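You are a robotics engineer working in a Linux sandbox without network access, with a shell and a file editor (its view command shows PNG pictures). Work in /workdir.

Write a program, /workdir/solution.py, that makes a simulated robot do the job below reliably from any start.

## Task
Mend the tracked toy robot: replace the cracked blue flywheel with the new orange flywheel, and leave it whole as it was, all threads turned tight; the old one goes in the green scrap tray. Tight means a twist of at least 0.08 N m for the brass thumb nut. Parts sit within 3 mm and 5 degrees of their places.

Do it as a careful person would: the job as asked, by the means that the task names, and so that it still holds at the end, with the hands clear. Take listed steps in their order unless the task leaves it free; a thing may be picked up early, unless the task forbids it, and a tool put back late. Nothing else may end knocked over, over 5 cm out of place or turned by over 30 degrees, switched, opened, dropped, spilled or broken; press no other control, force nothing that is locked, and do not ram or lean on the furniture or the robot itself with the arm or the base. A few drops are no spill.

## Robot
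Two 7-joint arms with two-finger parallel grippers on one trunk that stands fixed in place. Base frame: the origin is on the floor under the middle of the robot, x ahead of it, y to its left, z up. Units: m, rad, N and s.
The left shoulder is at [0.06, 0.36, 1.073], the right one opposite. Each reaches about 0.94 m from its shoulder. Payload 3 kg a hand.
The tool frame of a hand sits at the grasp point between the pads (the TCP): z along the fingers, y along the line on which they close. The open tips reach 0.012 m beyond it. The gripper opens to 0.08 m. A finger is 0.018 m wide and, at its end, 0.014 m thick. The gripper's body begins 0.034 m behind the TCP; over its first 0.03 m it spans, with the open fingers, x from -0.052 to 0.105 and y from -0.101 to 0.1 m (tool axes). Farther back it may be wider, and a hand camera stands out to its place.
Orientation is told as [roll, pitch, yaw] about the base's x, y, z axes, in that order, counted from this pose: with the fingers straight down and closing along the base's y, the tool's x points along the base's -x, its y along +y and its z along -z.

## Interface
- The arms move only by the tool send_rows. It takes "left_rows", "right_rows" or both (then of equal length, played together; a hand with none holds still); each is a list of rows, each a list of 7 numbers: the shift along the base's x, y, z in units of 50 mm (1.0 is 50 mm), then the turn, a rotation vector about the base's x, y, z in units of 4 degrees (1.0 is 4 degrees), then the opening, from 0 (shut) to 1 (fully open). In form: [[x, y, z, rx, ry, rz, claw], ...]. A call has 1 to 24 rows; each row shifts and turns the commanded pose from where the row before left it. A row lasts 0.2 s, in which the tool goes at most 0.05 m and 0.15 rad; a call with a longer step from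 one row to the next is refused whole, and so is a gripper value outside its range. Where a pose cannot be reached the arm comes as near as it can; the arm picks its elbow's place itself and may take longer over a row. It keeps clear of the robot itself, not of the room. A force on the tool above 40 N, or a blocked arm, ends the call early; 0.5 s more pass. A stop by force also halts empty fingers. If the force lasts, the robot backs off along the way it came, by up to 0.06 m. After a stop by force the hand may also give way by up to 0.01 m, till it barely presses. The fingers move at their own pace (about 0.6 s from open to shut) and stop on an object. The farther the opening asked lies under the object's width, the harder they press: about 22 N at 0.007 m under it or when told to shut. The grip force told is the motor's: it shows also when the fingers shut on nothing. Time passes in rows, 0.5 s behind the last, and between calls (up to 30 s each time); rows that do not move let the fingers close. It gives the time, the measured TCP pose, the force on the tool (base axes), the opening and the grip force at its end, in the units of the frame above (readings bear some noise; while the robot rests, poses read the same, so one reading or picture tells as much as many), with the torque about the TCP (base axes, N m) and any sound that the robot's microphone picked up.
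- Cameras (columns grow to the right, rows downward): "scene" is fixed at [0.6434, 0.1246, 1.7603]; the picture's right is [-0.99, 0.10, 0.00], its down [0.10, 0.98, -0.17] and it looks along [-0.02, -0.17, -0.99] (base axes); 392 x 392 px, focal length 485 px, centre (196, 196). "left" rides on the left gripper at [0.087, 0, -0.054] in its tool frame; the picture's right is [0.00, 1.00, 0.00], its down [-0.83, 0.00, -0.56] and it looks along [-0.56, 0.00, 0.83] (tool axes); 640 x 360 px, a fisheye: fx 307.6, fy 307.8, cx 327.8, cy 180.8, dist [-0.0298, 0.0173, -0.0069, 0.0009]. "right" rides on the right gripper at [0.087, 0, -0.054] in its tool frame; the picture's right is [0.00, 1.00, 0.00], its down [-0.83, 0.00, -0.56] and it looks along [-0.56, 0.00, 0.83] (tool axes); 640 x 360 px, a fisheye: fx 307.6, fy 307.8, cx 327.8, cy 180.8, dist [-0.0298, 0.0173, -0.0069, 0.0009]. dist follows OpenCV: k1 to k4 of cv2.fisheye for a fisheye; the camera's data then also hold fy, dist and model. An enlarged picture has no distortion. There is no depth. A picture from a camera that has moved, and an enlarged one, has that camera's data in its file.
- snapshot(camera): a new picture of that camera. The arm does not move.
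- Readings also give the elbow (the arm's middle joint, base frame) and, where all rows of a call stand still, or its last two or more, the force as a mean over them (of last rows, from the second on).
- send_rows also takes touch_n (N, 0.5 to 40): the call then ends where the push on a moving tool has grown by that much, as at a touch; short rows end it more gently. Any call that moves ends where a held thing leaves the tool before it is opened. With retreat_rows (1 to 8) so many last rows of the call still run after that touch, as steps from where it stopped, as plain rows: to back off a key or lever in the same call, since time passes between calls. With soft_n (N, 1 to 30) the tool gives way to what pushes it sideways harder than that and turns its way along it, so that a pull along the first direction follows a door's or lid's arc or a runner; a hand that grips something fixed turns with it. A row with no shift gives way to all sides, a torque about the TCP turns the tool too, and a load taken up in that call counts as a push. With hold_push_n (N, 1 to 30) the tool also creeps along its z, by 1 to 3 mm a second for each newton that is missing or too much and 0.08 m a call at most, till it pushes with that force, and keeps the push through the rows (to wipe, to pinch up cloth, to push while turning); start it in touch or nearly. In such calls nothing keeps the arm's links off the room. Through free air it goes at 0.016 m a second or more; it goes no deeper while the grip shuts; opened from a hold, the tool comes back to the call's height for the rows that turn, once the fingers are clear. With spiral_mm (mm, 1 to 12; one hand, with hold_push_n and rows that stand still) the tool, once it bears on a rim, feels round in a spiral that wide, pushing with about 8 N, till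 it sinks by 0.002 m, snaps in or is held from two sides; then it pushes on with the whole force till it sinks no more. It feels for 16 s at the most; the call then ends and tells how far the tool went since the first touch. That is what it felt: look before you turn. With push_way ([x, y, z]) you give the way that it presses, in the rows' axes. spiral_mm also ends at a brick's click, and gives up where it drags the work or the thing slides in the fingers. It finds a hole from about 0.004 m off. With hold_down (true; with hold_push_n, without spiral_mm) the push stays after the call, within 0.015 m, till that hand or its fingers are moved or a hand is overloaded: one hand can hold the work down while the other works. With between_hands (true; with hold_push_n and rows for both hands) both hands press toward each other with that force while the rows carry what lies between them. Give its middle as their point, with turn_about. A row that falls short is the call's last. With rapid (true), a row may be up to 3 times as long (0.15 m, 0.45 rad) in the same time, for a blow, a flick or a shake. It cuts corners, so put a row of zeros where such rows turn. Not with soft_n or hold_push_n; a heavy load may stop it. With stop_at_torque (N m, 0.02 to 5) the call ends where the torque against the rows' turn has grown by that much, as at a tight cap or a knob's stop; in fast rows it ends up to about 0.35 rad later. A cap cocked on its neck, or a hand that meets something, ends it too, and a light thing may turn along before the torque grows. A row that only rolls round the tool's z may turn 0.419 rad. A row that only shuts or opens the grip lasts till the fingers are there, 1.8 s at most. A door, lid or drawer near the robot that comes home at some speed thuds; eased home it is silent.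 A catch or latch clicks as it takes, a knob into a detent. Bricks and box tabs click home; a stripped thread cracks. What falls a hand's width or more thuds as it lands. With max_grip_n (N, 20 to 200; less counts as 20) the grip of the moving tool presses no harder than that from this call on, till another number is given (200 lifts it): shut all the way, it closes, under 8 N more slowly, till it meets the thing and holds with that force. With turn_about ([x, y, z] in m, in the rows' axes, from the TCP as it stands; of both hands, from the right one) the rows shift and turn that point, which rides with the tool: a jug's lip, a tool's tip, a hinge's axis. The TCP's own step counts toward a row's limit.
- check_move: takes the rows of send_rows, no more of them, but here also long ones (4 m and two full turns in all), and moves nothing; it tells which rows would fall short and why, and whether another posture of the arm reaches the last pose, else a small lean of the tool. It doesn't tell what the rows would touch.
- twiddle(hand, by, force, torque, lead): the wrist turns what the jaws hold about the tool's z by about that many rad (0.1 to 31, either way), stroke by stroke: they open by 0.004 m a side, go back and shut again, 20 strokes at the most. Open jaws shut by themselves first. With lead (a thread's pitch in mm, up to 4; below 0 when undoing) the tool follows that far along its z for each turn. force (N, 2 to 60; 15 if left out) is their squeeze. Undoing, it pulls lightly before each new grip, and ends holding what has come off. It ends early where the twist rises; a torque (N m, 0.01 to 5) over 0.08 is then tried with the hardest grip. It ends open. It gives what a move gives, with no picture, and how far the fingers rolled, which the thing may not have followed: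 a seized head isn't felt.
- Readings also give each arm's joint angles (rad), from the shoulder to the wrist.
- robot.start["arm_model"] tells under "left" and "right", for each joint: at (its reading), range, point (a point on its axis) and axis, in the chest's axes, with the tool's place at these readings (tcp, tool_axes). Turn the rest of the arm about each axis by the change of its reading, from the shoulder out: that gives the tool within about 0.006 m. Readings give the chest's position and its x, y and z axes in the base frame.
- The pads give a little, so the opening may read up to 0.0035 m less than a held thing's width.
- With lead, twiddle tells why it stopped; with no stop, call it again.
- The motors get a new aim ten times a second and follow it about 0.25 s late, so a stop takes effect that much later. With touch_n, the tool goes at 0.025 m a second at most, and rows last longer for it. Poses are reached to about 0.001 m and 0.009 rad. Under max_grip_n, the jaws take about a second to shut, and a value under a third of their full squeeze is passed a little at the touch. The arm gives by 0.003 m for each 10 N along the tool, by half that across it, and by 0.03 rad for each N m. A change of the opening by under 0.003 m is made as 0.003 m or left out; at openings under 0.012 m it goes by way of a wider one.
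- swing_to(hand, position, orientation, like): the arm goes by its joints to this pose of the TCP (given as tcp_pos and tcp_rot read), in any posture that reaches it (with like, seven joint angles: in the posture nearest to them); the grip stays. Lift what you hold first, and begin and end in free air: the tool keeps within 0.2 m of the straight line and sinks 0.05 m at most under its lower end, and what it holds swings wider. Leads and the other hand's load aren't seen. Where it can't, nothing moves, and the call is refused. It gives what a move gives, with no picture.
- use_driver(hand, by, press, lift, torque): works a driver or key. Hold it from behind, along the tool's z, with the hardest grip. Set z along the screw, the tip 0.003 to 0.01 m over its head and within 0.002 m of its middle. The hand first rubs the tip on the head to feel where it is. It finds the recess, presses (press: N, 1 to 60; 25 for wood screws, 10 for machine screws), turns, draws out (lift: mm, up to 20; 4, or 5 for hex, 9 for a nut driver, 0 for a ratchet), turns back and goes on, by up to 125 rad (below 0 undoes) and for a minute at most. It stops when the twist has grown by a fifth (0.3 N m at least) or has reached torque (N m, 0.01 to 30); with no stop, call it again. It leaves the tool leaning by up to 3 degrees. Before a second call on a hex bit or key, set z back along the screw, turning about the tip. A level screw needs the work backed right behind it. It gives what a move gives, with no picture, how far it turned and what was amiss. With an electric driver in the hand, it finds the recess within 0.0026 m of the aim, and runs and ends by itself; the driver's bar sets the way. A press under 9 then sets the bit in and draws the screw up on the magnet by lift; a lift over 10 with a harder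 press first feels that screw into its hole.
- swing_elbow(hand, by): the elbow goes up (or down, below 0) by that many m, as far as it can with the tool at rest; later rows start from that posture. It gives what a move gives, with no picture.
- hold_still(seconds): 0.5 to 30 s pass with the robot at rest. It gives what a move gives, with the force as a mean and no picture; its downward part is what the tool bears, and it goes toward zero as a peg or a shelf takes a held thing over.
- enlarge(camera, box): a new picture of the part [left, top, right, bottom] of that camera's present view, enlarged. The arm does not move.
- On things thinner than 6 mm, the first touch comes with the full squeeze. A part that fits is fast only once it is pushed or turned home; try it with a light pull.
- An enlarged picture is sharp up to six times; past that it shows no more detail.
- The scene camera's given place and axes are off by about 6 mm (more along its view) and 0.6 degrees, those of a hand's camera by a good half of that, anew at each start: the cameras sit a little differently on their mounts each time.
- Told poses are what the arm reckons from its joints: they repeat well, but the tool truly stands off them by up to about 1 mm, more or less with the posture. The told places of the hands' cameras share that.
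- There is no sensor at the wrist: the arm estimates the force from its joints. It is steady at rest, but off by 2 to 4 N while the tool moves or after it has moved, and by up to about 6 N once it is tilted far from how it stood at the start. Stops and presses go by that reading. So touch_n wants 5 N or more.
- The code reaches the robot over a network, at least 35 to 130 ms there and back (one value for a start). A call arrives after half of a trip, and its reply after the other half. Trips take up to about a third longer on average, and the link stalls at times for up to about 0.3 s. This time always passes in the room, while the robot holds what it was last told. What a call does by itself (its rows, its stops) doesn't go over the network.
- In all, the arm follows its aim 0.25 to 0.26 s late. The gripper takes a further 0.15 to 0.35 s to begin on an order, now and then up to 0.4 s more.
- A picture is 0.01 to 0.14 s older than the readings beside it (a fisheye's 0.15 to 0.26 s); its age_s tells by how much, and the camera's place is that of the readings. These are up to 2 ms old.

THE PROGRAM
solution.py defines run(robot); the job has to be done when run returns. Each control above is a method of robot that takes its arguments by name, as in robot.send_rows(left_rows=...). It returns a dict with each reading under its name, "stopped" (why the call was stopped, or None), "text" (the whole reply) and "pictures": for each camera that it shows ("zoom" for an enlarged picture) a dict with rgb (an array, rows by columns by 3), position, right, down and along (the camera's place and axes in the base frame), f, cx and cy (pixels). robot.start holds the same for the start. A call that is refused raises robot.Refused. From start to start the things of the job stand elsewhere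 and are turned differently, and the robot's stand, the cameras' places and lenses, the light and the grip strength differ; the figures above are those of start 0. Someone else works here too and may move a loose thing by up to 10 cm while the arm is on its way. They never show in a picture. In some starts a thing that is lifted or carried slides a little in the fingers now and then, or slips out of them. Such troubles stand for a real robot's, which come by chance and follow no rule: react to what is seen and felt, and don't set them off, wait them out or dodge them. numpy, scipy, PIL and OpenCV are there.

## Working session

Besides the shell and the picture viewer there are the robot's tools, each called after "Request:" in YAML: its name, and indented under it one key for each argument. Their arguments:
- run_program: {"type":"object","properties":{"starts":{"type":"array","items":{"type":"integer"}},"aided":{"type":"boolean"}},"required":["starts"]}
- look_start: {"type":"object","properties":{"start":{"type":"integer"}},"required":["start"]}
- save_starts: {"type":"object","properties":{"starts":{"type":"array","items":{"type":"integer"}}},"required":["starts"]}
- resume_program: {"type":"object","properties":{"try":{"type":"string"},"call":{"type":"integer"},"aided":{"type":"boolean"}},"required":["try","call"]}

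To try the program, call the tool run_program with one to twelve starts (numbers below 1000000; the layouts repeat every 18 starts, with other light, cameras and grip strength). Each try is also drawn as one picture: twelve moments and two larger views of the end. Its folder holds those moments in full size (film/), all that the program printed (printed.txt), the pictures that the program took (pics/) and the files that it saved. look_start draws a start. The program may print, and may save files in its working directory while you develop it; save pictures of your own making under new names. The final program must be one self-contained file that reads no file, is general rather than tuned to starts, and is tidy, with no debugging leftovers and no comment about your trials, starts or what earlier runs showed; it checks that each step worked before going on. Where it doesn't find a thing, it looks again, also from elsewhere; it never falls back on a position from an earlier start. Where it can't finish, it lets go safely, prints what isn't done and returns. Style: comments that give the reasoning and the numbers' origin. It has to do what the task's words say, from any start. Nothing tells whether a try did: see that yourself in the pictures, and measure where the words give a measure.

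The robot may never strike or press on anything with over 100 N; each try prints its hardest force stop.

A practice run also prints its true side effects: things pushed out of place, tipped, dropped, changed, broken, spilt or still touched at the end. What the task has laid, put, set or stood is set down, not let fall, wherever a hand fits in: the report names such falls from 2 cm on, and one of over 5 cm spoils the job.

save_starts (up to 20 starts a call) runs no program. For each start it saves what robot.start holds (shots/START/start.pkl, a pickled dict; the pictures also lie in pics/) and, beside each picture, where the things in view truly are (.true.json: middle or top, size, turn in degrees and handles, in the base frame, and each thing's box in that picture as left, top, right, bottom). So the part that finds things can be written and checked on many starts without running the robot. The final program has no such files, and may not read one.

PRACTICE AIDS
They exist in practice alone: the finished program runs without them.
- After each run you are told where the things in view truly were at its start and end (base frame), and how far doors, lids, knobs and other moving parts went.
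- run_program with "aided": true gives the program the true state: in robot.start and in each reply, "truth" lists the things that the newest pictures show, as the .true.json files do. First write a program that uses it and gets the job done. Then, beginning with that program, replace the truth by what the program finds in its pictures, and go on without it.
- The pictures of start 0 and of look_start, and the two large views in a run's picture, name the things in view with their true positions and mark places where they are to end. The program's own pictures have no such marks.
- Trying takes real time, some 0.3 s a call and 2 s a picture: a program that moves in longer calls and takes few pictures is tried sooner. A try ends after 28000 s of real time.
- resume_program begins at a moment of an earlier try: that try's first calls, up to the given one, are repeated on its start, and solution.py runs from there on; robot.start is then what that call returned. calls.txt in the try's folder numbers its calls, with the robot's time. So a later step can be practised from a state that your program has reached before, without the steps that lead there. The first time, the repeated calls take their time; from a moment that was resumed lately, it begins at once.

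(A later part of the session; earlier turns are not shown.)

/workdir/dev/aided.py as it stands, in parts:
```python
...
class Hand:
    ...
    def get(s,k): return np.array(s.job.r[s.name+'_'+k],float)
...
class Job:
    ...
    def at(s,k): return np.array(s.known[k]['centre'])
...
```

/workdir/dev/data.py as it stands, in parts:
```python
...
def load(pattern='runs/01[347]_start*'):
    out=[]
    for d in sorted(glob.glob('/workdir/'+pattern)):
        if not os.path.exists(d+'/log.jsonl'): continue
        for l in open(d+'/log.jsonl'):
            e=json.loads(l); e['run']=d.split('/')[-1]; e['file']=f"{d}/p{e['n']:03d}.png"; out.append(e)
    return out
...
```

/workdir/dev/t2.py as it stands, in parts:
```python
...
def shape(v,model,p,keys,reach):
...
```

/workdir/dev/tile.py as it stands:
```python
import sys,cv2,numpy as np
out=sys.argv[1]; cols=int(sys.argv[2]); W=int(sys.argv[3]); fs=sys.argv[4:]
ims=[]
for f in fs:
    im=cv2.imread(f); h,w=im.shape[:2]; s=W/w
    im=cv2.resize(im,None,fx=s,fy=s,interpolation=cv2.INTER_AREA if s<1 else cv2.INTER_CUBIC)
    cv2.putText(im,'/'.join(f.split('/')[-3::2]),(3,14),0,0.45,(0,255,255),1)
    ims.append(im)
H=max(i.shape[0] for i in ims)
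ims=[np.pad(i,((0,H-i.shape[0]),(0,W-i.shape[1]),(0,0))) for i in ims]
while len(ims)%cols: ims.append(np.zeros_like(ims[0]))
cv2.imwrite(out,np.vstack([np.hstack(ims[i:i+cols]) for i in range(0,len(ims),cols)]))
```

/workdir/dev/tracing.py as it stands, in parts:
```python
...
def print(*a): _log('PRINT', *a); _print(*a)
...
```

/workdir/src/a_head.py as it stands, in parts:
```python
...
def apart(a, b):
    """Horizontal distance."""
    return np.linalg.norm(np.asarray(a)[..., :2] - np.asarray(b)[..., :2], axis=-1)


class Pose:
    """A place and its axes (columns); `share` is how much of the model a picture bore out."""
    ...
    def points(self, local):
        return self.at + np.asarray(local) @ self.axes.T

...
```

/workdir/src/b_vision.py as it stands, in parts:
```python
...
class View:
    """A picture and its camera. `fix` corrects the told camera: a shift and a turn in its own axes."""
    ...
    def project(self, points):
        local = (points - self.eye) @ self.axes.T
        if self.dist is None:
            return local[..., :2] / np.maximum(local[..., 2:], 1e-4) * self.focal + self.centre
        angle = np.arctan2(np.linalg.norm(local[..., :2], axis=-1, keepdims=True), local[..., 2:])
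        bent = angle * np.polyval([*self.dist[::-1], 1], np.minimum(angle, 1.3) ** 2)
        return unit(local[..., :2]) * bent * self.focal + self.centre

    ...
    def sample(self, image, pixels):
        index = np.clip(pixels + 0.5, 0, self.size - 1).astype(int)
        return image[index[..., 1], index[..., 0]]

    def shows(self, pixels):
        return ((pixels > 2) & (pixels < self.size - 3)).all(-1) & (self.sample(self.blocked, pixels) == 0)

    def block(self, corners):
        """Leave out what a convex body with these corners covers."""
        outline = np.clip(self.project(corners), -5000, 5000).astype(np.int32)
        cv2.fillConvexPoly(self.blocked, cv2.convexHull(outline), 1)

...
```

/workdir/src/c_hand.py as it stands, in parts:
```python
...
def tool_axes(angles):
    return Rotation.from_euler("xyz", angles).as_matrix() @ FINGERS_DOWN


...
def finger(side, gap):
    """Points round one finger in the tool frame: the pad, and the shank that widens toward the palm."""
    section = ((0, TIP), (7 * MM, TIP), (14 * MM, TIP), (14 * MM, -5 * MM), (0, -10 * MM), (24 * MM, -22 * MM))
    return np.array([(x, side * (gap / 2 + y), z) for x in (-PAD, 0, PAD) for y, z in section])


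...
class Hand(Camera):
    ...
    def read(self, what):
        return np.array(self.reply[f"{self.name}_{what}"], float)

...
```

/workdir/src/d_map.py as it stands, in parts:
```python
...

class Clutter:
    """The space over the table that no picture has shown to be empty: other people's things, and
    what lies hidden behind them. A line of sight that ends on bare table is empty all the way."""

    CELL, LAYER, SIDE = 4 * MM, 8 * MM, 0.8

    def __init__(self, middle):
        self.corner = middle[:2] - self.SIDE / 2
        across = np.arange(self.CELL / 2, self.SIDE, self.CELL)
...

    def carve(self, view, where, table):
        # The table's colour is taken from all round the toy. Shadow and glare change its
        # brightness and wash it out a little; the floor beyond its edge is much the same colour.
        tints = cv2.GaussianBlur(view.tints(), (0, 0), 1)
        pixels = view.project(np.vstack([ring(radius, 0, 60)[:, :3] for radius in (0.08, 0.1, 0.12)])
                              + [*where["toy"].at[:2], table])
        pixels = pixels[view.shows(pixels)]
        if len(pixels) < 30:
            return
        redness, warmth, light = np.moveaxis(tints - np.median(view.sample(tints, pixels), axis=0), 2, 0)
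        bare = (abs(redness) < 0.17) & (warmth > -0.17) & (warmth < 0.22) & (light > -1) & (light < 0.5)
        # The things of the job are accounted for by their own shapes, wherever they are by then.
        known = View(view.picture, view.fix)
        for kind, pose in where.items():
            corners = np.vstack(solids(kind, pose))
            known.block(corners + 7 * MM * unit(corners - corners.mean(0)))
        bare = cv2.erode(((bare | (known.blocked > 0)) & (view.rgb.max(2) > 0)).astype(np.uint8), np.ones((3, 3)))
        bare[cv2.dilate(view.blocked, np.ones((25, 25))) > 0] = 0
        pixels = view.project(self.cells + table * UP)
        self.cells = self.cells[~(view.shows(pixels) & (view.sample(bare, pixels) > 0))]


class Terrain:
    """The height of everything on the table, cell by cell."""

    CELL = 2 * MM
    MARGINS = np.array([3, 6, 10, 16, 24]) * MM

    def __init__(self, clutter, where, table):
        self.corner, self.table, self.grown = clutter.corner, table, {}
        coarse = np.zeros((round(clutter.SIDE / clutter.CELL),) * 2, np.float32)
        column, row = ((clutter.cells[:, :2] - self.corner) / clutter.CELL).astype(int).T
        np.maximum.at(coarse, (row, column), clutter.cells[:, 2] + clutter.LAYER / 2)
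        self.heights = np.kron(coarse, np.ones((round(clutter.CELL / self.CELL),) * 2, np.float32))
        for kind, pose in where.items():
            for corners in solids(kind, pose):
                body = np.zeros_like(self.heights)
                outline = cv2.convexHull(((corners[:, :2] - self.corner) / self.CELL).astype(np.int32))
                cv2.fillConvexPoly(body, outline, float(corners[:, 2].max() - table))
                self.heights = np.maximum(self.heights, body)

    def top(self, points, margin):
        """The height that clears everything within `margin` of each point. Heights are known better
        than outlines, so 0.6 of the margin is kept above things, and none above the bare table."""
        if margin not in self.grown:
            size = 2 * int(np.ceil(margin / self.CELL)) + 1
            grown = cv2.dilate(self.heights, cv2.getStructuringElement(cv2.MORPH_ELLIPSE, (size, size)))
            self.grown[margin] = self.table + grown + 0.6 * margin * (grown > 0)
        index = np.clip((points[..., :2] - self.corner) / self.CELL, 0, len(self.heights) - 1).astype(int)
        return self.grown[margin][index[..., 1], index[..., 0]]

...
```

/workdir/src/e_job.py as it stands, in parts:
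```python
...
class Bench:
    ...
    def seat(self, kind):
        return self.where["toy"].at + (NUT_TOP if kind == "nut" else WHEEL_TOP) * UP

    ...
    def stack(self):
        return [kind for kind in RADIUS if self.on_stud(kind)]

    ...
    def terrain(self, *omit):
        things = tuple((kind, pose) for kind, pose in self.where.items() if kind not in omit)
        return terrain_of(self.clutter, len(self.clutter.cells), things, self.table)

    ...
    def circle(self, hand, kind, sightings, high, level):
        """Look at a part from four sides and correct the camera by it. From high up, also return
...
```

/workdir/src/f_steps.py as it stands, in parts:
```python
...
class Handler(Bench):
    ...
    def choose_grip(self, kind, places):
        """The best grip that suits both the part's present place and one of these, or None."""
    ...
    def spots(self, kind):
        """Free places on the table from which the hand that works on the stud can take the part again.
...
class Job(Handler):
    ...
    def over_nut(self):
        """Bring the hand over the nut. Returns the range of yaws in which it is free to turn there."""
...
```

```bash
cd /workdir && cat > dev/off.py <<'E'
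import sys,pickle,glob,time
exec(''.join(open(f).read() for f in sorted(glob.glob('/workdir/src/[a-z]_*.py'))))
np.set_printoptions(precision=3,suppress=True,linewidth=200)
def pics(run):
    run=glob.glob(f'/workdir/runs/{run}')[0]; f=open(run+'/pics.pkl','rb'); out=[]
    while True:
        try: e=pickle.load(f)
        except EOFError: return out
        e['run']=run; e['where']={k:Pose(*v) for k,v in e['where'].items()}; out.append(e)
def view(e,fix=None):
    v=View({**e['cam'],'rgb':cv2.imread(f"{e['run']}/p{e['n']:03d}.png")[...,::-1].copy()},e['fix'] if fix is None else fix)
    if e['camera']!='scene':
        c=e['camera']; p=Pose(e['read'][c+'_tcp_pos'],tool_axes(e['read'][c+'_tcp_rot']))
        for s in(1,-1): v.block(p.points(finger(s,e['read'][c+'_finger_gap'])))
    return v
def mapimg(t): return cv2.applyColorMap((np.sqrt(t/0.2)*255).clip(0,255).astype(np.uint8),cv2.COLORMAP_TURBO)[::-1]
E
cat > dev/m1.py <<'E'
exec(open('/workdir/dev/off.py').read())
P=pics(sys.argv[1]); W=[e for e in P if e['how']=='wide'][1:6]
last=[e for e in P if 'tray' in e['where'] and 'new' in e['where']][4]; where,table=last['where'],last['table']
c=Clutter(where['old'].at); vs=[view(e,None if e['camera']=='scene' else last['fix']) for e in W]
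for v in vs: c.carve(v,where,table)
near=c.cells[(apart(c.cells,where['old'].at)<0.14)&(c.cells[:,2]>0.09)]; print(len(near),where['old'].at)
ims=[]
for v in vs:
    im=v.rgb[...,::-1].copy(); o=im.copy()
    for u in v.project(near+table*UP): cv2.circle(o,tuple(np.clip(u,-999,999).astype(int).tolist()),2,(255,0,255),-1)
    im=cv2.addWeighted(im,.7,o,.3,0); ims.append(cv2.copyMakeBorder(im,0,400-im.shape[0],0,640-im.shape[1],0)); print(v.eye,v.axes[2])
ims.append(cv2.copyMakeBorder(mapimg(Terrain(c,where,table).heights),0,0,0,240,0))
cv2.imwrite('/workdir/dev/t.png',np.vstack([np.hstack(ims[i:i+2]) for i in(0,2,4)]))
E
python3 dev/m1.py 021_start7
```

```text
1183 [0.758 0.02  0.857]
[ 0.811 -0.011  1.139] [-0.502  0.249 -0.828]
[0.823 0.152 1.124] [-0.264 -0.495 -0.828]
[0.63  0.104 1.125] [ 0.484 -0.287 -0.827]
[ 0.665 -0.104  1.125] [ 0.303  0.477 -0.825]
[ 0.503 -0.139  1.702] [ 0.106  0.172 -0.979]
```

View /workdir/dev/t.png

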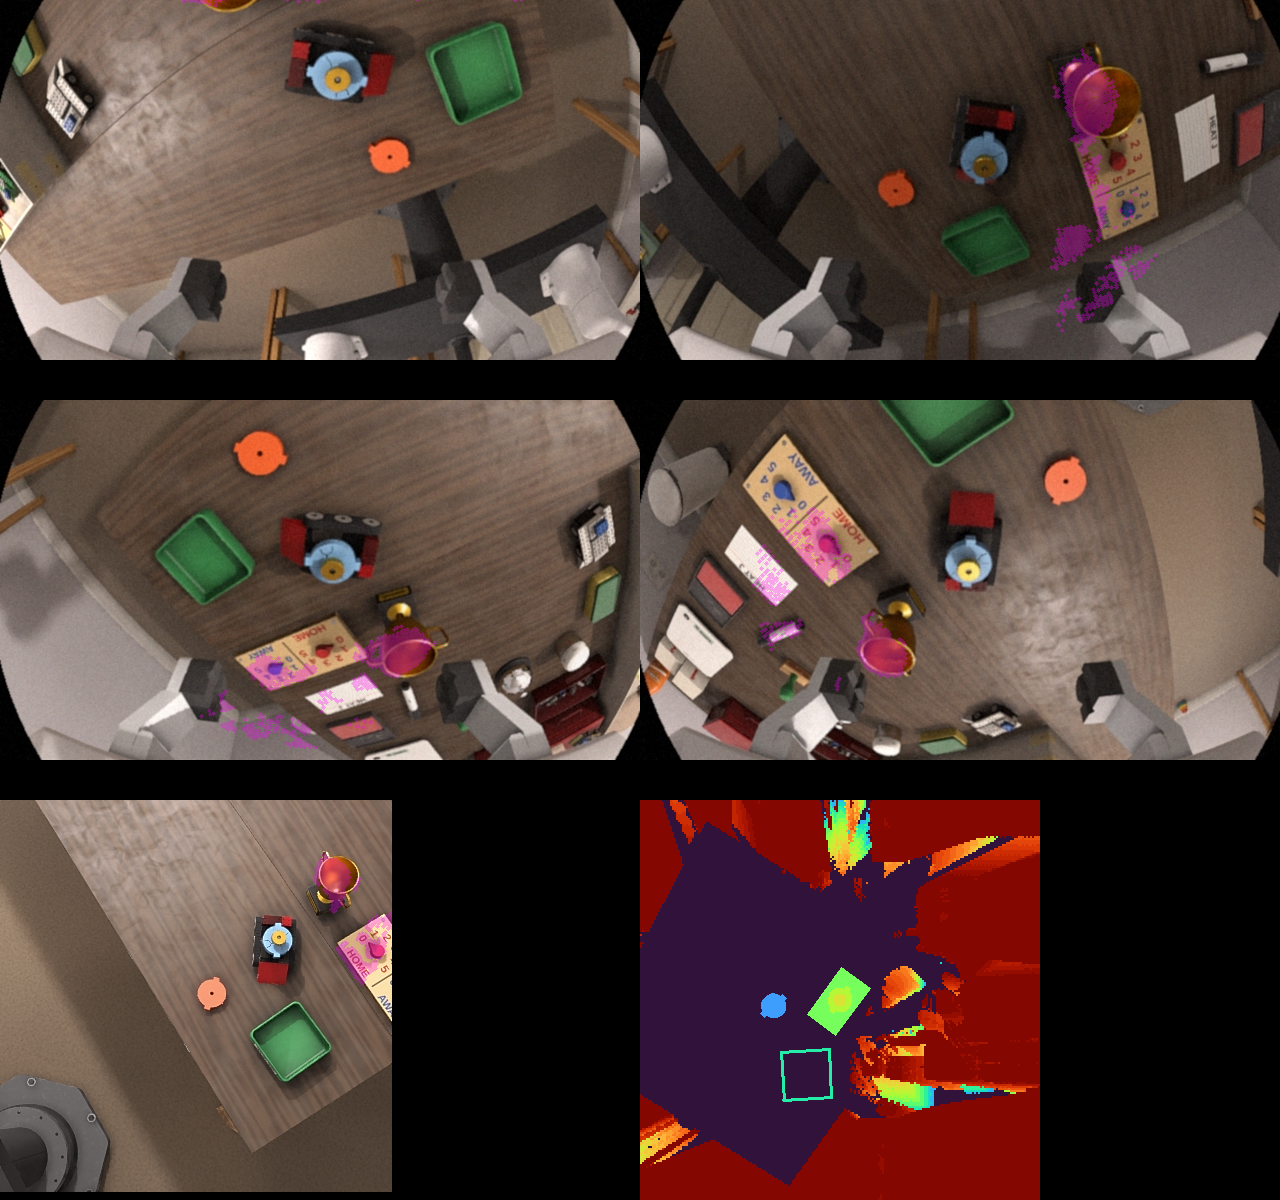

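```bash
cd /workdir && grep -h "trophy" runs/021_start*/printed.txt | head -2; python3 - <<'E'
import json,glob
for s in (0,1,2,3,7,16,17):
    for f in glob.glob(f'/workdir/shots/{s}/pics/*scene*.true.json')+glob.glob(f'/workdir/shots/{s}/*scene*.true.json'):
        d=json.load(open(f)); d=d if isinstance(d,list) else d.get('things',d)
        print(s,[(t['name'][:12],t.get('centre'),t.get('size')) for t in d if 'centre' in t and not any(k in t['name'] for k in('flywheel','nut','tray','tracked'))])
E
cat > dev/m2.py <<'E'
exec(open('/workdir/dev/off.py').read())
rows=[]
for run in ('020_start1','021_start0','021_start2','021_start3','021_start7','021_start16','021_start17'):
    P=pics(run); W=[e for e in P if e['how']=='wide'][1:6]
    last=[e for e in P if 'tray' in e['where'] and 'new' in e['where']][4]; where,table=last['where'],last['table']
    c=Clutter(where['old'].at); vs=[view(e,None if e['camera']=='scene' else last['fix']) for e in W]
    for v in vs: c.carve(v,where,table)
    idx=((c.cells[:,:2]-c.corner)/c.CELL).astype(int); k=np.round(c.cells[:,2]/c.LAYER).astype(int)-1
    S=np.zeros((24,200,200),np.uint8); S[k,idx[:,1],idx[:,0]]=1
    def disc(r): return cv2.getStructuringElement(cv2.MORPH_ELLIPSE,(2*r+1,2*r+1))
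    ims=[]
    for step,over in((99,99),(2,99),(2,9),(1,9)):
        K=S.copy(); allow=np.ones((200,200),np.uint8)
        for l in range(1,24):
            if over<99: allow&=cv2.dilate(K[l-1],disc(over))
            if step<99: K[l]&=allow&cv2.dilate(K[l-1],disc(step))
        l,r,cc=np.nonzero(K); d=Clutter.__new__(Clutter); d.corner=c.corner; d.cells=np.c_[(cc+.5)*c.CELL+c.corner[0],(r+.5)*c.CELL+c.corner[1],(l+1)*c.LAYER]
        im=mapimg(Terrain(d,where,table).heights)[75:325,75:325].copy(); cv2.circle(im,(125,125),55,(255,255,255),1); ims.append(im)
    rows.append(np.vstack(ims))
cv2.imwrite('/workdir/dev/t.png',np.hstack(rows))
E
python3 dev/m2.py
```

```text
0 []
1 []
2 [('blue score d', [0.803, -0.119, 0.817], None), ('red score di', [0.803, -0.027, 0.817], None), ('trophy cup', [0.785, 0.1, 0.853], [0.103, 0.062, 0.105])]
3 [('blue armour ', [0.841, 0.275, 0.842], [0.016, 0.024, 0.011]), ('white flippe', [0.844, 0.275, 0.811], None), ('white flippe', [0.881, 0.282, 0.819], [0.102, 0.072, 0.034]), ('white flippe', [0.888, 0.283, 0.811], None), ('grey scoop o', [0.898, 0.285, 0.824], None), ('blue score d', [0.853, -0.269, 0.817], None), ('red score di', [0.853, -0.177, 0.817], None), ('trophy cup', [0.835, -0.05, 0.853], [0.103, 0.062, 0.105])]
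7 []
16 [('blue score d', [0.803, -0.119, 0.817], None), ('red score di', [0.803, -0.027, 0.817], None), ('blue armour ', [0.791, 0.425, 0.842], [0.016, 0.024, 0.011]), ('trophy cup', [0.785, 0.1, 0.853], [0.103, 0.062, 0.105]), ('white flippe', [0.794, 0.425, 0.811], None), ('white flippe', [0.831, 0.432, 0.819], [0.102, 0.072, 0.034])]
17 []
```

View /workdir/dev/t.png

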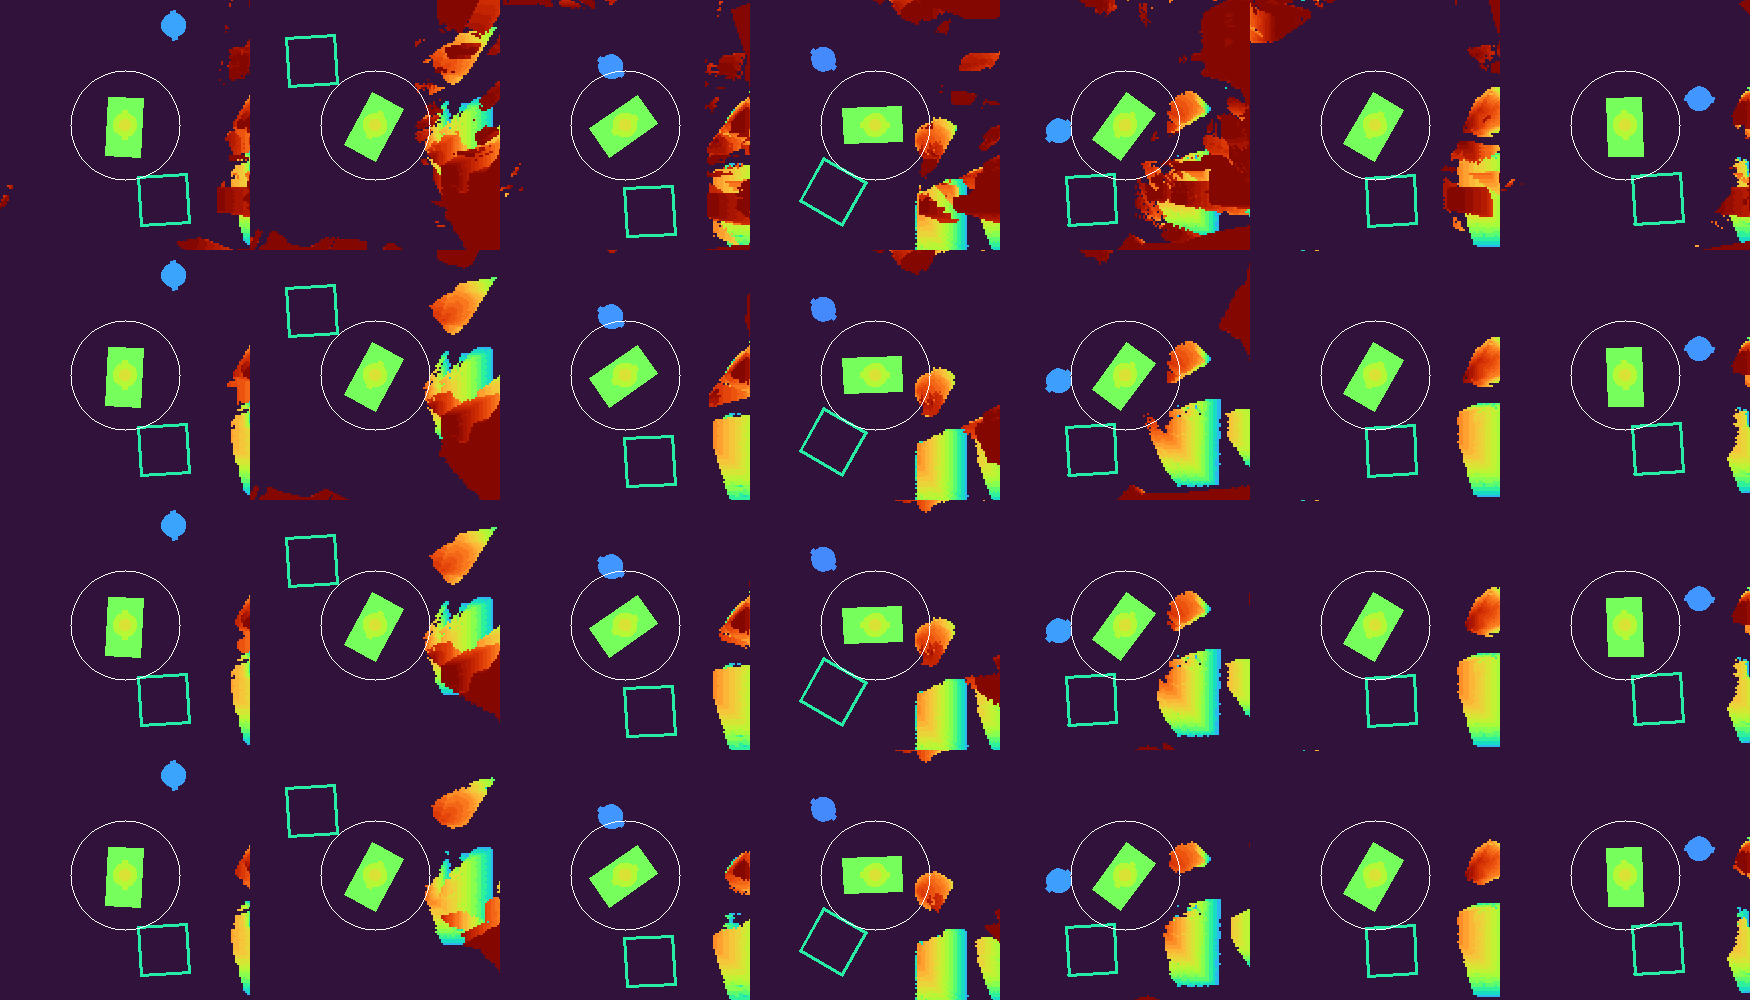

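```bash
cd /workdir && python3 - <<'E'
import re
s=open('src/d_map.py').read()
old=s[s.index('class Clutter:'):s.index('    def carve(')]
new='''def disc(radius):
    return cv2.getStructuringElement(cv2.MORPH_ELLIPSE, (2 * radius + 1, 2 * radius + 1))


class Clutter:
    """The space over the table that no picture has shown to be empty: other people's things, and
    what lies hidden behind them. A line of sight that ends on bare table is empty all the way."""

    CELL, LAYER = 4 * MM, 8 * MM

    def __init__(self, middle):
        self.solid = np.ones((24, 200, 200), bool)      # layer, y, x: 0.2 m high and 0.8 m wide
        self.corner = middle[:2] - 100 * self.CELL
        self.heights = None

'''
s=s.replace(old,new)
old=s[s.index('        bare = cv2.erode(((bare'):s.index('class Terrain:')]
new='''        # Bare table counts only a little way in from its border, so that thin things are kept.
        bare = (bare | (known.blocked > 0)) & (view.rgb.max(2) > 0)
        bare = cv2.erode(bare.astype(np.uint8), disc(2 if view.dist is None else 3))
        bare[cv2.dilate(view.blocked, disc(12)) > 0] = 0
        layer, row, column = self.solid.nonzero()
        pixels = view.project(np.stack([self.corner[0] + (column + 0.5) * self.CELL,
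                                        self.corner[1] + (row + 0.5) * self.CELL,
                                        table + (layer + 1) * self.LAYER], -1))
        self.solid[layer, row, column] = ~(view.shows(pixels) & (view.sample(bare, pixels) > 0))

    def height_map(self):
        """Nothing floats: a cell counts only if it overhangs the layer below by 45 degrees at the
        most, and any lower layer by 40 mm."""
        below = self.solid[0].astype(np.uint8)
        heights, carried = 1.5 * self.LAYER * below.astype(np.float32), np.ones_like(below)
        for layer in range(1, len(self.solid)):
            carried &= cv2.dilate(below, disc(10))
            below = self.solid[layer] & carried & cv2.dilate(below, disc(2))
            heights[below > 0] = (layer + 1.5) * self.LAYER
        return heights


'''
s=s.replace(old,new)
old=s[s.index("        coarse = np.zeros((round("):s.index("        for kind, pose in where.items():\n            for corners in solids")]
new='''        self.heights = np.kron(clutter.height_map(), np.ones((round(clutter.CELL / self.CELL),) * 2, np.float32))
'''
s=s.replace(old,new)
s=s.replace('''            size = 2 * int(np.ceil(margin / self.CELL)) + 1
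            grown = cv2.dilate(self.heights, cv2.getStructuringElement(cv2.MORPH_ELLIPSE, (size, size)))
''','''            grown = cv2.dilate(self.heights, disc(int(np.ceil(margin / self.CELL))))
''')
s=s.replace("        self.heights = None\n","")
open('src/d_map.py','w').write(s)
s=open('src/e_job.py').read()
s=s.replace("len(self.clutter.cells)","np.count_nonzero(self.clutter.solid)")
open('src/e_job.py','w').write(s)
E
ls shots; grep -o "trophy cup middle \[[^]]*\], turned [-0-9.]*" runs/02[01]*/*.txt | head; cat > dev/m3.py <<'E'
exec(open('/workdir/dev/off.py').read())
class R:
    Refused=KeyError
    def __init__(s,n): s.start=pickle.load(open(f'/workdir/shots/{n}/start.pkl','rb'))
ims=[]
for run in sys.argv[1:] or ('020_start1','021_start0','021_start2','021_start3','021_start7','021_start16','021_start17'):
    P=pics(run); W=[e for e in P if e['how']=='wide'][1:6]
    last=[e for e in P if 'tray' in e['where'] and 'new' in e['where']][4]; where,table=last['where'],last['table']
    j=Job(R(int(run.split('start')[1])%18)); j.where=dict(where); j.table=table
    c=j.clutter=Clutter(where['old'].at); vs=[view(e,None if e['camera']=='scene' else last['fix']) for e in W]
    t0=time.time()
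    for v in vs: c.carve(v,where,table)
    t1=time.time()
    j.worker=[h for h in j.hands if h.name==last['camera']][0]; j.worker.calibrated=True
    places = [j.where[kind].at[:2] for kind in ("toy", "tray", "new")]; j.area = np.min(places, 0), np.max(places, 0)
    ims.append(cv2.resize(mapimg(j.terrain().heights)[60:340,60:340],None,fx=1.5,fy=1.5,interpolation=0)); t2=time.time()
    j.travel=lambda *a,**k:None
    try: arc=j.over_nut()
    except Retry as e: arc=e
    del j.where['old'],j.where['nut']
    def f(g): return g and f"{g.hand.name} lean {np.arcsin(g.held.axes[0,2]):.2f} yaw {g.yaw:.2f} w {g.width}"
    g=j.choose_grip('new',[Place(j.seat('new'),0,j.where['toy'].yaw)]); t3=time.time()
    print(run,j.worker.name,np.array(arc),'| direct:',f(g),'| relay:',f(g or j.choose_grip('new',j.spots('new'))),f'{t1-t0:.1f} {t2-t1:.2f} {t3-t2:.1f}')
ims+=[0*ims[0]]*(-len(ims)%4)
cv2.imwrite('/workdir/dev/t.png',np.vstack([np.hstack(ims[i:i+4]) for i in range(0,len(ims),4)]))
E
python3 dev/m3.py
```

```text
0
1
10
11
12
13
14
15
16
17
2
3
4
5
6
7
8
9
020_start1 left [-3.803  0.947] | direct: left lean 0.00 yaw -1.24 w 0.048 | relay: left lean 0.00 yaw -1.24 w 0.048 0.6 0.01 0.1
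021_start0 right [-1.257  0.693] | direct: None | relay: left lean 0.00 yaw -1.69 w 0.048 0.6 0.01 0.1
021_start2 left [-3.757  0.993] | direct: None | relay: None 0.6 0.01 0.1
021_start3 right [-1.073  0.527] | direct: None | relay: None 0.6 0.01 0.1Traceback (most recent call last):
  File "/workdir/dev/m3.py", line 14, in <module>
    j.worker=[h for h in j.hands if h.name==last['camera']][0]; j.worker.calibrated=True
             ~~~~~~~~~~~~~~~~~~~~~~~~~~~~~~~~~~~~~~~~~~~~~~^^^
IndexError: list index out of range
```

View /workdir/dev/t.png

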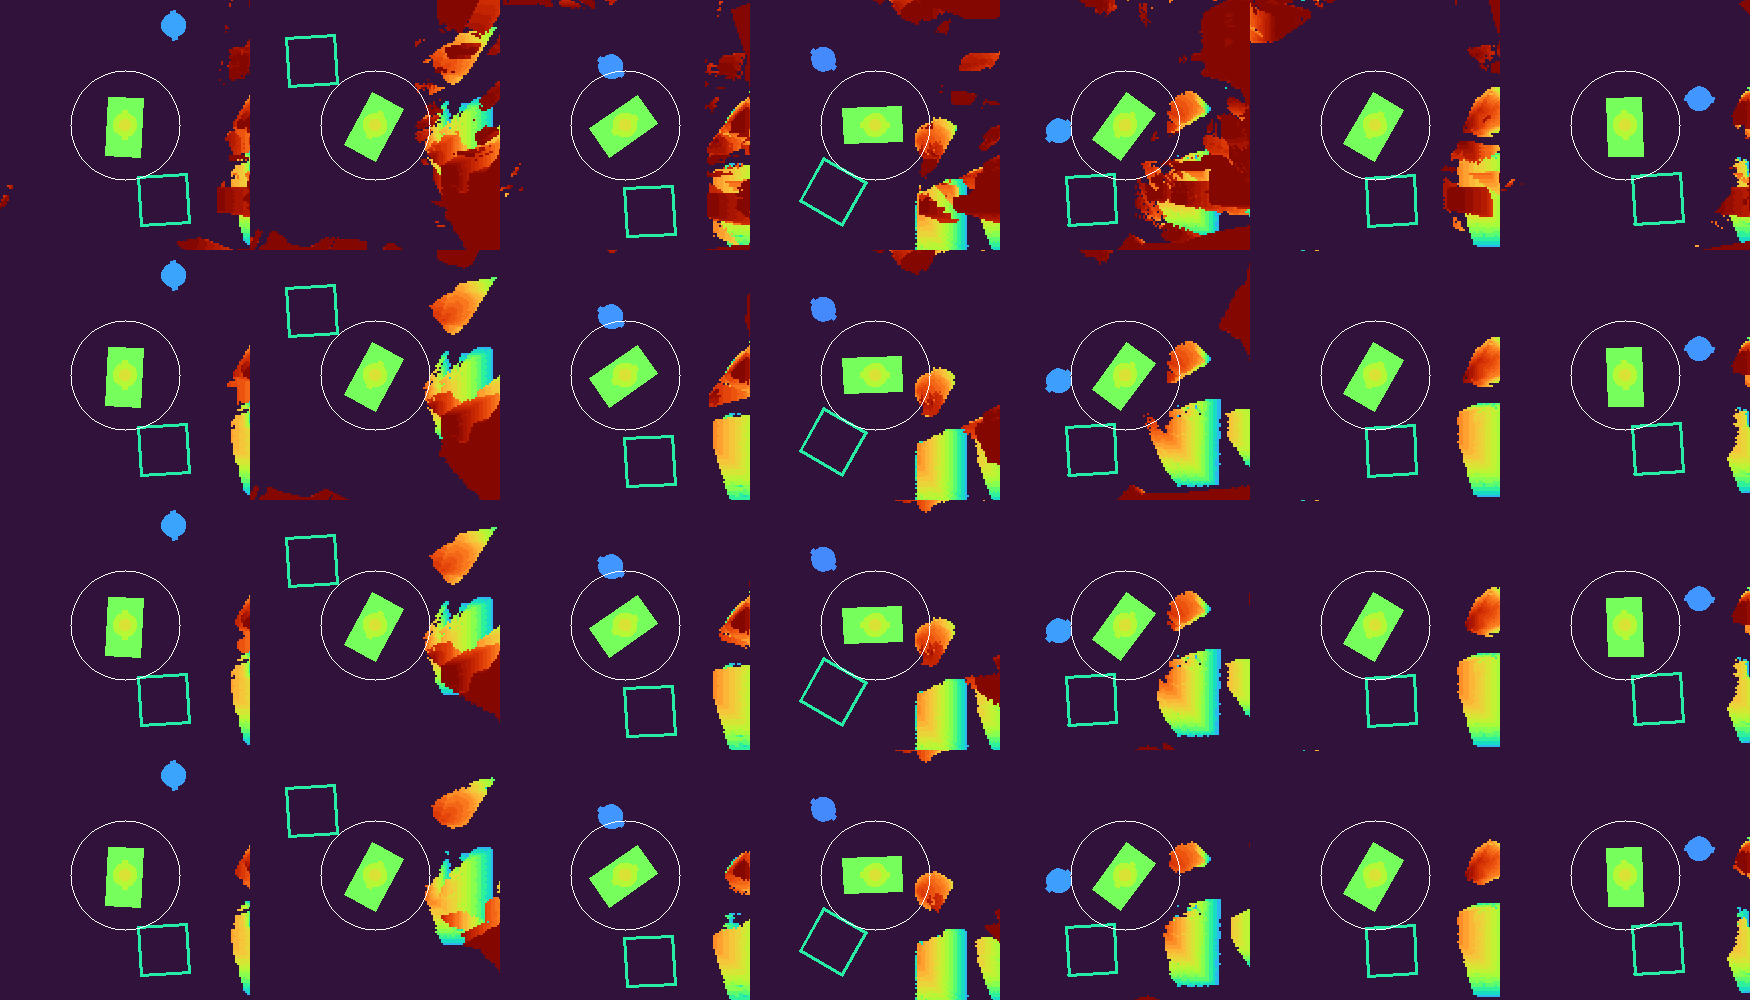

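```bash
cd /workdir && for s in 2 3 16 17; do echo == $s; grep -n -B6 -A22 "no way to take" runs/021_start$s/trace.txt | grep -v "^.*-  *take\|camera" | cut -c1-170 | head -14; grep -m1 -A3 "find new" runs/021_start$s/trace.txt | cut -c1-150; done; grep -B12 "no footing" runs/021_start16/trace.txt | cut -c1-250
```

```text
== 2
109- 236.3       fit pic48 wheel <[0.5129, 0.2099, 0.81] yaw -36.8 tilt 0.1 s 0.87> off [0.4, 0.1, -0.4]
111- 240.1       fit pic49 wheel <[0.5125, 0.2092, 0.8103] yaw -35.4 tilt 0.0 s 0.93> off [-0.1, -0.6, -0.1]
113- 244.0       fit pic50 wheel <[0.5127, 0.2098, 0.8107] yaw -36.9 tilt 0.1 s 0.86> off [0.1, 0.2, 0.3]
115: 244.0 PRINT Trying to put on the new wheel: there is no way to take the orange flywheel.
116- 244.0 back_off
117- 245.6 mount new 3.1355
118- 245.6   take new [Place([0.54, 0.093, 0.856])]
119- 245.6     choose_grip new [Place([0.54, 0.093, 0.856])] -> Grip(left lean 0.00 yaw -1.17 w 0.048)
120- 245.6     close_on new Grip(left lean 0.00 yaw -1.17 w 0.048)
121- 250.9       fit pic51 wheel <[0.5125, 0.2098, 0.8104] yaw -35.9 tilt 0.0 s 0.88> off [-0.1, 0.1, -0.0]
122- 254.5       fit pic52 wheel <[0.5128, 0.21, 0.81] yaw -37.6 tilt 0.0 s 0.85> off [0.3, 0.1, -0.4]
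123- 257.8     fit pic53 wheel <[0.5124, 0.2097, 0.8184] yaw -37.6 tilt 0.2 s 0.78> off [-0.4, -0.1, 0.7]
124- 257.8     -> left
125- 257.8   choose_place left [Place([0.54, 0.093, 0.856])] -> [Place([0.54, 0.093, 0.856]) 0.1028]
  27.6     find new pic12
  27.6       fit pic17 wheel <[0.54, 0.0933, 0.8616] yaw 33.8 tilt 2.0 s 0.77> off [0.1, -0.1, 0.2]
  27.6       fit pic18 wheel <[0.512, 0.2098, 0.8127] yaw -35.6 tilt 0.2 s 0.88> off [-2.5, 4.3, -27.6]
  27.6       -> <[0.512, 0.2098, 0.8127] yaw -35.6 tilt 0.2 s 0.88>
== 3
132- 356.2       fit pic65 wheel <[0.6196, 0.1123, 0.811] yaw -35.3 tilt 0.1 s 0.84> off [-0.2, -0.4, -0.1]
134- 360.0       fit pic66 wheel <[0.6193, 0.1126, 0.811] yaw -37.4 tilt 0.2 s 0.90> off [-0.3, -0.0, -0.1]
136- 363.8       fit pic67 wheel <[0.6197, 0.113, 0.811] yaw -36.8 tilt 0.1 s 0.86> off [0.2, 0.4, -0.1]
138: 363.8 PRINT Trying to put on the new wheel: there is no way to take the orange flywheel.
139- 363.8 back_off
140- 365.5 mount new 3.1382
141- 365.5   take new [Place([0.72, -0.018, 0.857])]
142- 365.5     choose_grip new [Place([0.72, -0.018, 0.857])] -> Grip(left lean 0.00 yaw -1.17 w 0.048)
143- 365.5     close_on new Grip(left lean 0.00 yaw -1.17 w 0.048)
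144- 370.6       fit pic68 wheel <[0.6196, 0.1129, 0.8109] yaw -36.0 tilt 0.1 s 0.86> off [0.0, 0.2, -0.2]
145- 374.1       fit pic69 wheel <[0.6195, 0.1127, 0.8102] yaw -37.3 tilt 0.0 s 0.80> off [-0.1, -0.1, -0.6]
146- 377.1     fit pic70 wheel <[0.6201, 0.113, 0.8195] yaw -35.8 tilt 0.1 s 0.79> off [0.8, 0.3, 0.7]
147- 377.1     -> left
148- 377.1   choose_place left [Place([0.72, -0.018, 0.857])] -> [Place([0.72, -0.018, 0.857]) -0.5039]
  27.8     find new pic12
  27.8       fit pic22 wheel <[0.7217, -0.0178, 0.8594] yaw 0.7 tilt 1.8 s 0.71> off [0.1, 0.0, -0.3]
  27.8       fit pic23 wheel <[0.619, 0.1132, 0.8098] yaw -37.8 tilt 0.5 s 0.89> off [-5.0, 6.7, -29.1]
  27.8       -> <[0.619, 0.1132, 0.8098] yaw -37.8 tilt 0.5 s 0.89>
== 16
176- 312.2       fit pic81 wheel <[0.6883, 0.1369, 0.8113] yaw -82.9 tilt 0.3 s 0.95> off [-0.3, -0.2, -0.3]
178- 316.1       fit pic82 wheel <[0.6882, 0.1375, 0.8119] yaw -83.1 tilt 0.1 s 0.95> off [-0.4, 0.4, 0.3]
180- 320.0       fit pic83 wheel <[0.6884, 0.1374, 0.8116] yaw -82.9 tilt 0.3 s 0.94> off [-0.1, 0.3, 0.0]
182: 320.0 PRINT Trying to put on the new wheel: there is no way to take the orange flywheel.
183- 320.0 back_off
184- 320.0 mount new 3.1309
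185- 320.0   take new [Place([0.556, 0.073, 0.858])]
186- 320.0     choose_grip new [Place([0.556, 0.073, 0.858])] -> Grip(left lean 0.00 yaw 0.12 w 0.058)
187- 320.0     close_on new Grip(left lean 0.00 yaw 0.12 w 0.058)
188- 328.4       fit pic84 wheel <[0.6882, 0.1373, 0.8106] yaw -84.5 tilt 0.1 s 0.89> off [-0.3, 0.1, -1.0]
189- 332.0       fit pic85 wheel <[0.6886, 0.1371, 0.8114] yaw -84.4 tilt 0.1 s 0.85> off [0.4, -0.1, 0.8]
190- 335.3     fit pic86 wheel <[0.6885, 0.137, 0.8193] yaw -84.4 tilt 0.1 s 0.90> off [0.1, -0.0, 0.2]
191- 335.3     -> left
192- 335.3   choose_place left [Place([0.556, 0.073, 0.858])] -> [Place([0.556, 0.073, 0.858]) -0.5142]
  47.5     find new pic12
  47.5       fit pic24 wheel <[0.5584, 0.0706, 0.8525] yaw 59.8 tilt 0.4 s 0.71> off [1.3, -1.3, -9.4]
  47.5       fit pic25 wheel <[0.689, 0.1366, 0.8035] yaw -83.7 tilt 0.3 s 0.91> off [11.0, 0.1, -37.4]
  47.5       -> <[0.689, 0.1366, 0.8035] yaw -83.7 tilt 0.3 s 0.91>
== 17
143- 299.4       fit pic64 wheel <[0.8739, 0.0701, 0.8101] yaw -2.9 tilt 0.1 s 0.82> off [0.7, -0.6, -0.5]
145- 303.2       fit pic65 wheel <[0.8733, 0.0703, 0.8103] yaw -4.7 tilt 0.2 s 0.87> off [-0.1, -0.1, -0.3]
147- 307.1       fit pic66 wheel <[0.8731, 0.0701, 0.8105] yaw -4.4 tilt 0.6 s 0.96> off [-0.2, -0.3, -0.1]
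149: 307.1 PRINT Trying to put on the new wheel: there is no way to take the orange flywheel.
150- 307.1 back_off
151- 307.1 mount new -0.0030
152- 307.1   take new [Place([0.722, 0.019, 0.857])]
153- 307.1     choose_grip new [Place([0.722, 0.019, 0.857])] -> None
154- 307.1   set_aside new
155- 307.1     take new [Place([0.809, 0.135, 0.811]) Place([0.809, 0.15, 0.811]) Place([0.824, 0.15, 0.811])]
156- 307.1       choose_grip new [Place([0.809, 0.135, 0.811]) Place([0.809, 0.15, 0.811]) Place([0.824, 0.15, 0.811])] -> Grip(left lean 0.65 yaw -2.69 w 0.048)
157- 307.1       close_on new Grip(left lean 0.65 yaw -2.69 w 0.048)
158- 311.3         fit pic67 wheel <[0.8733, 0.0702, 0.8104] yaw -4.2 tilt 0.1 s 0.89> off [0.0, -0.1, -0.2]
159- 314.8         fit pic68 wheel <[0.8735, 0.0706, 0.81] yaw -4.0 tilt 0.1 s 0.86> off [0.2, 0.4, -0.5]
  28.5     find new pic12
  28.5       fit pic17 wheel <[0.7241, 0.0178, 0.8566] yaw -88.5 tilt 0.7 s 0.81> off [-0.3, 0.2, -0.4]
  28.5       fit pic18 wheel <[0.8731, 0.0702, 0.8083] yaw -4.5 tilt 0.3 s 0.87> off [0.1, 5.7, -27.6]
  28.5       -> <[0.8731, 0.0702, 0.8083] yaw -4.5 tilt 0.3 s 0.87>
 181.4       close_on nut Grip(left lean 0.00 yaw -0.35 w 0.024)
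 184.2         fit pic34 nut <[0.5558, 0.0724, 0.8777] yaw -6.9 tilt 0.3 s 0.91> off [-0.1, 0.1, 0.1]
 187.8         fit pic35 nut <[0.5558, 0.0724, 0.8776] yaw -6.9 tilt 0.3 s 0.91> off [-0.1, -0.0, -0.1]
 189.3       try_lifting_nut left
 190.5         fit pic36 wheel <[0.5559, 0.0726, 0.8573] yaw 59.8 tilt 0.1 s 0.81> off [0.1, 0.0, 0.0]
 192.2       fit pic37 nut <[0.5557, 0.0725, 0.8941] yaw -7.1 tilt 0.4 s 0.95> off [0.1, 0.0, -0.1]
 192.2       -> left
 192.2     lay left [Place([0.657, 0.05, 0.816]) Place([0.672, 0.08, 0.816]) Place([0.672, 0.125, 0.816])]
 192.2       choose_place left [Place([0.657, 0.05, 0.816]) Place([0.672, 0.08, 0.816]) Place([0.672, 0.125, 0.816])] -> [Place([0.657, 0.14, 0.816]) -0.3491]
 196.6       fit pic38 nut <[0.6568, 0.1407, 0.8271] yaw -14.5 tilt 0.1 s 0.90> off [-0.0, 0.1, 0.1]
 200.2       STOP left stopped in row 5 (left hand): the force on the tool changed by as much as w goal [ 0.6571  0.1403  0.8078 -0.0002  0.012  -0.3491  0.    ] at [0.6576 0.1401 0.8231] F [-1.   0.5  0. ] gap 0.0227
 200.2       lower_onto left [0.6572, 0.1402, 0.8156] -> False
 201.1 PRINT Trying to take off the nut: the thumb nut found no footing where it was to be laid.
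--
 217.3   find new pic39
 217.3     fit pic50 wheel <[0.6891, 0.1355, 0.7996] yaw -83.7 tilt 0.3 s 0.93> off [0.1, -1.1, 0.4]
 217.3     -> <[0.6891, 0.1355, 0.7996] yaw -83.7 tilt 0.3 s 0.93>
 217.3   -> pic39
 217.3 set_aside nut
 217.3   take nut [Place([0.657, 0.05, 0.816]) Place([0.672, 0.08, 0.816]) Place([0.672, 0.095, 0.816])]
 217.3     -> left
 217.3   lay left [Place([0.657, 0.05, 0.816]) Place([0.672, 0.08, 0.816]) Place([0.672, 0.095, 0.816])]
 217.3     choose_place left [Place([0.657, 0.05, 0.816]) Place([0.672, 0.08, 0.816]) Place([0.672, 0.095, 0.816])] -> [Place([0.672, 0.095, 0.816]) -0.7456]
 226.5     fit pic51 nut <[0.6725, 0.0953, 0.8263] yaw -36.2 tilt 0.4 s 0.94> off [-0.1, 0.2, -1.5]
 230.2     STOP left stopped in row 5 (left hand): the force on the tool changed by as much as w goal [ 0.6722  0.0951  0.8093 -0.0004  0.0116 -0.7456  0.    ] at [0.6731 0.0948 0.8229] F [-0.6  0.7  0.7] gap 0.0227
 230.2     lower_onto left [0.6722, 0.0952, 0.8156] -> False
 231.2 PRINT Trying to lay the nut aside: the thumb nut found no footing where it was to be laid.
```

```bash
cd /workdir && grep -B14 -A3 "not on the wheel" runs/021_start2/trace.txt | cut -c1-200; grep -B7 -A1 "not free" runs/021_start17/trace.txt | cut -c1-200; grep "nut_rise" runs/021_start17/trace.txt | head -8;  grep -h "fit.* \(wheel\|nut\) " runs/02[01]*/trace.txt | awk '{for(i=1;i<=NF;i++) if($i=="s"){v=$(i+1)+0; b=int(v*10); h[$4" "b]++}} END{for(k in h) print k,h[k]}' | sort | tr '\n' ';'
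```

```text
 601.6   strokes -0.22 [0.17] [-72 n148 t-161 F1 M0.03] [-85 n148 t-161 F14 M0.33] [-85 n148 t-161 F2 M0.16] [-85 n148 t-161 F1 M0.02]
 607.1   strokes -0.22 [0.12] [-72 n148 t-161 F2 M0.16] [-85 n148 t-161 F14 M0.22] [-85 n148 t-161 F0 M0.10] [-85 n148 t-161 F-1 M0.11]
 608.5   fit pic71 nut <[0.5428, 0.0997, 0.8709] yaw -5.2 tilt 0.2 s 0.86> off [0.4, 1.4, 0.5]
 608.5   fit pic71 wheel <[0.5426, 0.0993, 0.8565] yaw 22.1 tilt 0.1 s 0.80> off [-0.2, 0.0, 0.2]
 608.5   nut_rise -> -0.0001
 608.5   fit_flat pic72 toy <[0.5426, 0.099, 0.8673] yaw -160.8 tilt 0.0 s 0.92> off [-0.2, -1.0, -0.1]
 608.5 lug_error -> -0.0567
 608.5 align_wheel
 608.5   lug_error -> -0.0567
 608.5   close_on new Grip(left lean 0.00 yaw -2.23 w 0.048)
 611.8     fit pic73 wheel <[0.5426, 0.0984, 0.8565] yaw 21.6 tilt 0.1 s 0.80> off [-0.0, -0.9, 0.0]
 615.4     fit pic74 wheel <[0.5428, 0.0981, 0.8566] yaw 22.0 tilt 0.0 s 0.76> off [0.2, -0.2, 0.0]
 617.3   lug_error -> -0.0557
 621.0   fit pic75 nut <[0.5459, 0.1019, 0.8745] yaw -5.2 tilt 0.4 s 0.49> off [3.0, 3.4, 3.6]
 621.0 PRINT Trying to set the wheel's lugs straight: the nut is not on the wheel as it was.
 621.0 back_off
 622.6 find_all
 627.0   find toy pic76
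 158.3     take nut [Place([0.794, 0.12, 0.815]) Place([0.719, 0.135, 0.815]) Place([0.734, 0.135, 0.815])]
 158.3       choose_grip nut [Place([0.794, 0.12, 0.815]) Place([0.719, 0.135, 0.815]) Place([0.734, 0.135, 0.815])] -> Grip(left lean 0.00 yaw -1.48 w 0.024)
 158.3       close_on nut Grip(left lean 0.00 yaw -1.48 w 0.024)
 163.0         fit pic27 nut <[0.7233, 0.0181, 0.8765] yaw 6.3 tilt 0.1 s 0.90> off [0.3, 1.0, -0.1]
 166.7         fit pic28 nut <[0.7234, 0.0181, 0.8767] yaw 6.4 tilt 0.2 s 0.93> off [0.2, 0.0, 0.2]
 168.2       try_lifting_nut left
 169.4         fit pic29 wheel <[0.7225, 0.018, 0.8587] yaw -73.5 tilt 0.5 s 0.65> off [-0.9, -0.3, 2.3]
 172.1 PRINT Trying to take off the nut: the nut is not free of the thread yet.
 172.1 back_off
  60.9   nut_rise -> 0.0000
 108.9   nut_rise -> 0.0026
 138.3   nut_rise -> 0.0050
 174.9   nut_rise -> 0.0061
 384.6   nut_rise -> 0.0061
 412.4   nut_rise -> 0.0039
 440.4   nut_rise -> 0.0019
 460.1   nut_rise -> 0.0002
nut 0 1;nut 2 4;nut 3 3;nut 4 3;nut 5 1;nut 6 2;nut 7 5;nut 8 56;nut 9 86;wheel 4 1;wheel 6 2;wheel 7 73;wheel 8 188;wheel 9 66;
```

```bash
cd /workdir && grep "fit.* nut " runs/02[01]*/trace.txt | awk '{for(i=1;i<=NF;i++) if($i=="s"){v=$(i+1)+0; if(v<0.72) print}}' | cut -c6-150; python3 dev/tile.py dev/t.png 3 400 runs/021_start2/p071.png runs/021_start2/p075.png runs/021_start17/p029.png
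```

```text
020_start1/trace.txt: 232.8       fit pic47 nut <[0.654, 0.1465, 0.8011] yaw -12.2 tilt 0.4 s 0.05> off [1.0, -3.2, -13.6]
020_start1/trace.txt: 232.8       fit pic49 nut <[0.8556, 0.0716, 0.8225] yaw -4.7 tilt 1.6 s 0.30> off [3.6, -4.9, -13.2]
020_start1/trace.txt: 232.8       fit pic50 nut <[0.8506, 0.0573, 0.8235] yaw 4.7 tilt 1.2 s 0.25> off [34.6, -38.7, -12.2]
021_start0/trace.txt:  27.7       fit pic15 nut <[0.8204, -0.1303, 0.8786] yaw -5.3 tilt 0.2 s 0.71> off [-0.2, 0.4, 1.6]
021_start16/trace.txt:  29.6       fit pic15 nut <[0.5585, 0.0708, 0.8674] yaw -7.9 tilt 0.7 s 0.68> off [1.8, -0.8, -8.5]
021_start16/trace.txt:  29.6       fit pic16 nut <[0.5561, 0.0724, 0.8867] yaw -7.5 tilt 1.9 s 0.50> off [-4.9, 3.4, 45.8]
021_start16/trace.txt:  29.6       fit pic17 nut <[0.8152, -0.1315, 0.7855] yaw -6.0 tilt 1.6 s 0.41> off [24.7, -17.5, -55.4]
021_start16/trace.txt:  29.6       fit pic18 nut <[0.8014, -0.0312, 0.8189] yaw -0.0 tilt 0.4 s 0.37> off [10.9, -4.2, -22.0]
021_start16/trace.txt:  29.6       fit pic19 nut <[0.5985, 0.0978, 0.834] yaw -5.7 tilt 1.3 s 0.26> off [4.5, 1.8, -6.9]
021_start16/trace.txt:  29.6       fit pic20 nut <[0.557, 0.0719, 0.8811] yaw -7.7 tilt 1.0 s 0.48> off [-0.2, -0.0, 5.3]
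021_start16/trace.txt: 561.7       fit pic112 nut <[0.5596, 0.0731, 0.8667] yaw -0.8 tilt 0.1 s 0.71> off [1.4, -1.5, -4.5]
021_start17/trace.txt: 501.5       fit pic100 nut <[0.7227, 0.0186, 0.8705] yaw -0.2 tilt 0.6 s 0.68> off [0.3, -0.2, 0.0]
021_start2/trace.txt: 621.0   fit pic75 nut <[0.5459, 0.1019, 0.8745] yaw -5.2 tilt 0.4 s 0.49> off [3.0, 3.4, 3.6]
021_start3/trace.txt:  27.8       fit pic17 nut <[0.8329, -0.0669, 0.7395] yaw 5.2 tilt 1.3 s 0.26> off [13.9, -6.9, -99.4]
021_start3/trace.txt:  27.8       fit pic18 nut <[0.6941, -0.1361, 0.8456] yaw -5.2 tilt 0.9 s 0.34> off [1.1, -1.1, 6.6]
021_start3/trace.txt:  27.8       fit pic19 nut <[0.7595, -0.0321, 0.9091] yaw 1.1 tilt 1.9 s 0.25> off [-2.5, -0.6, 70.2]
```

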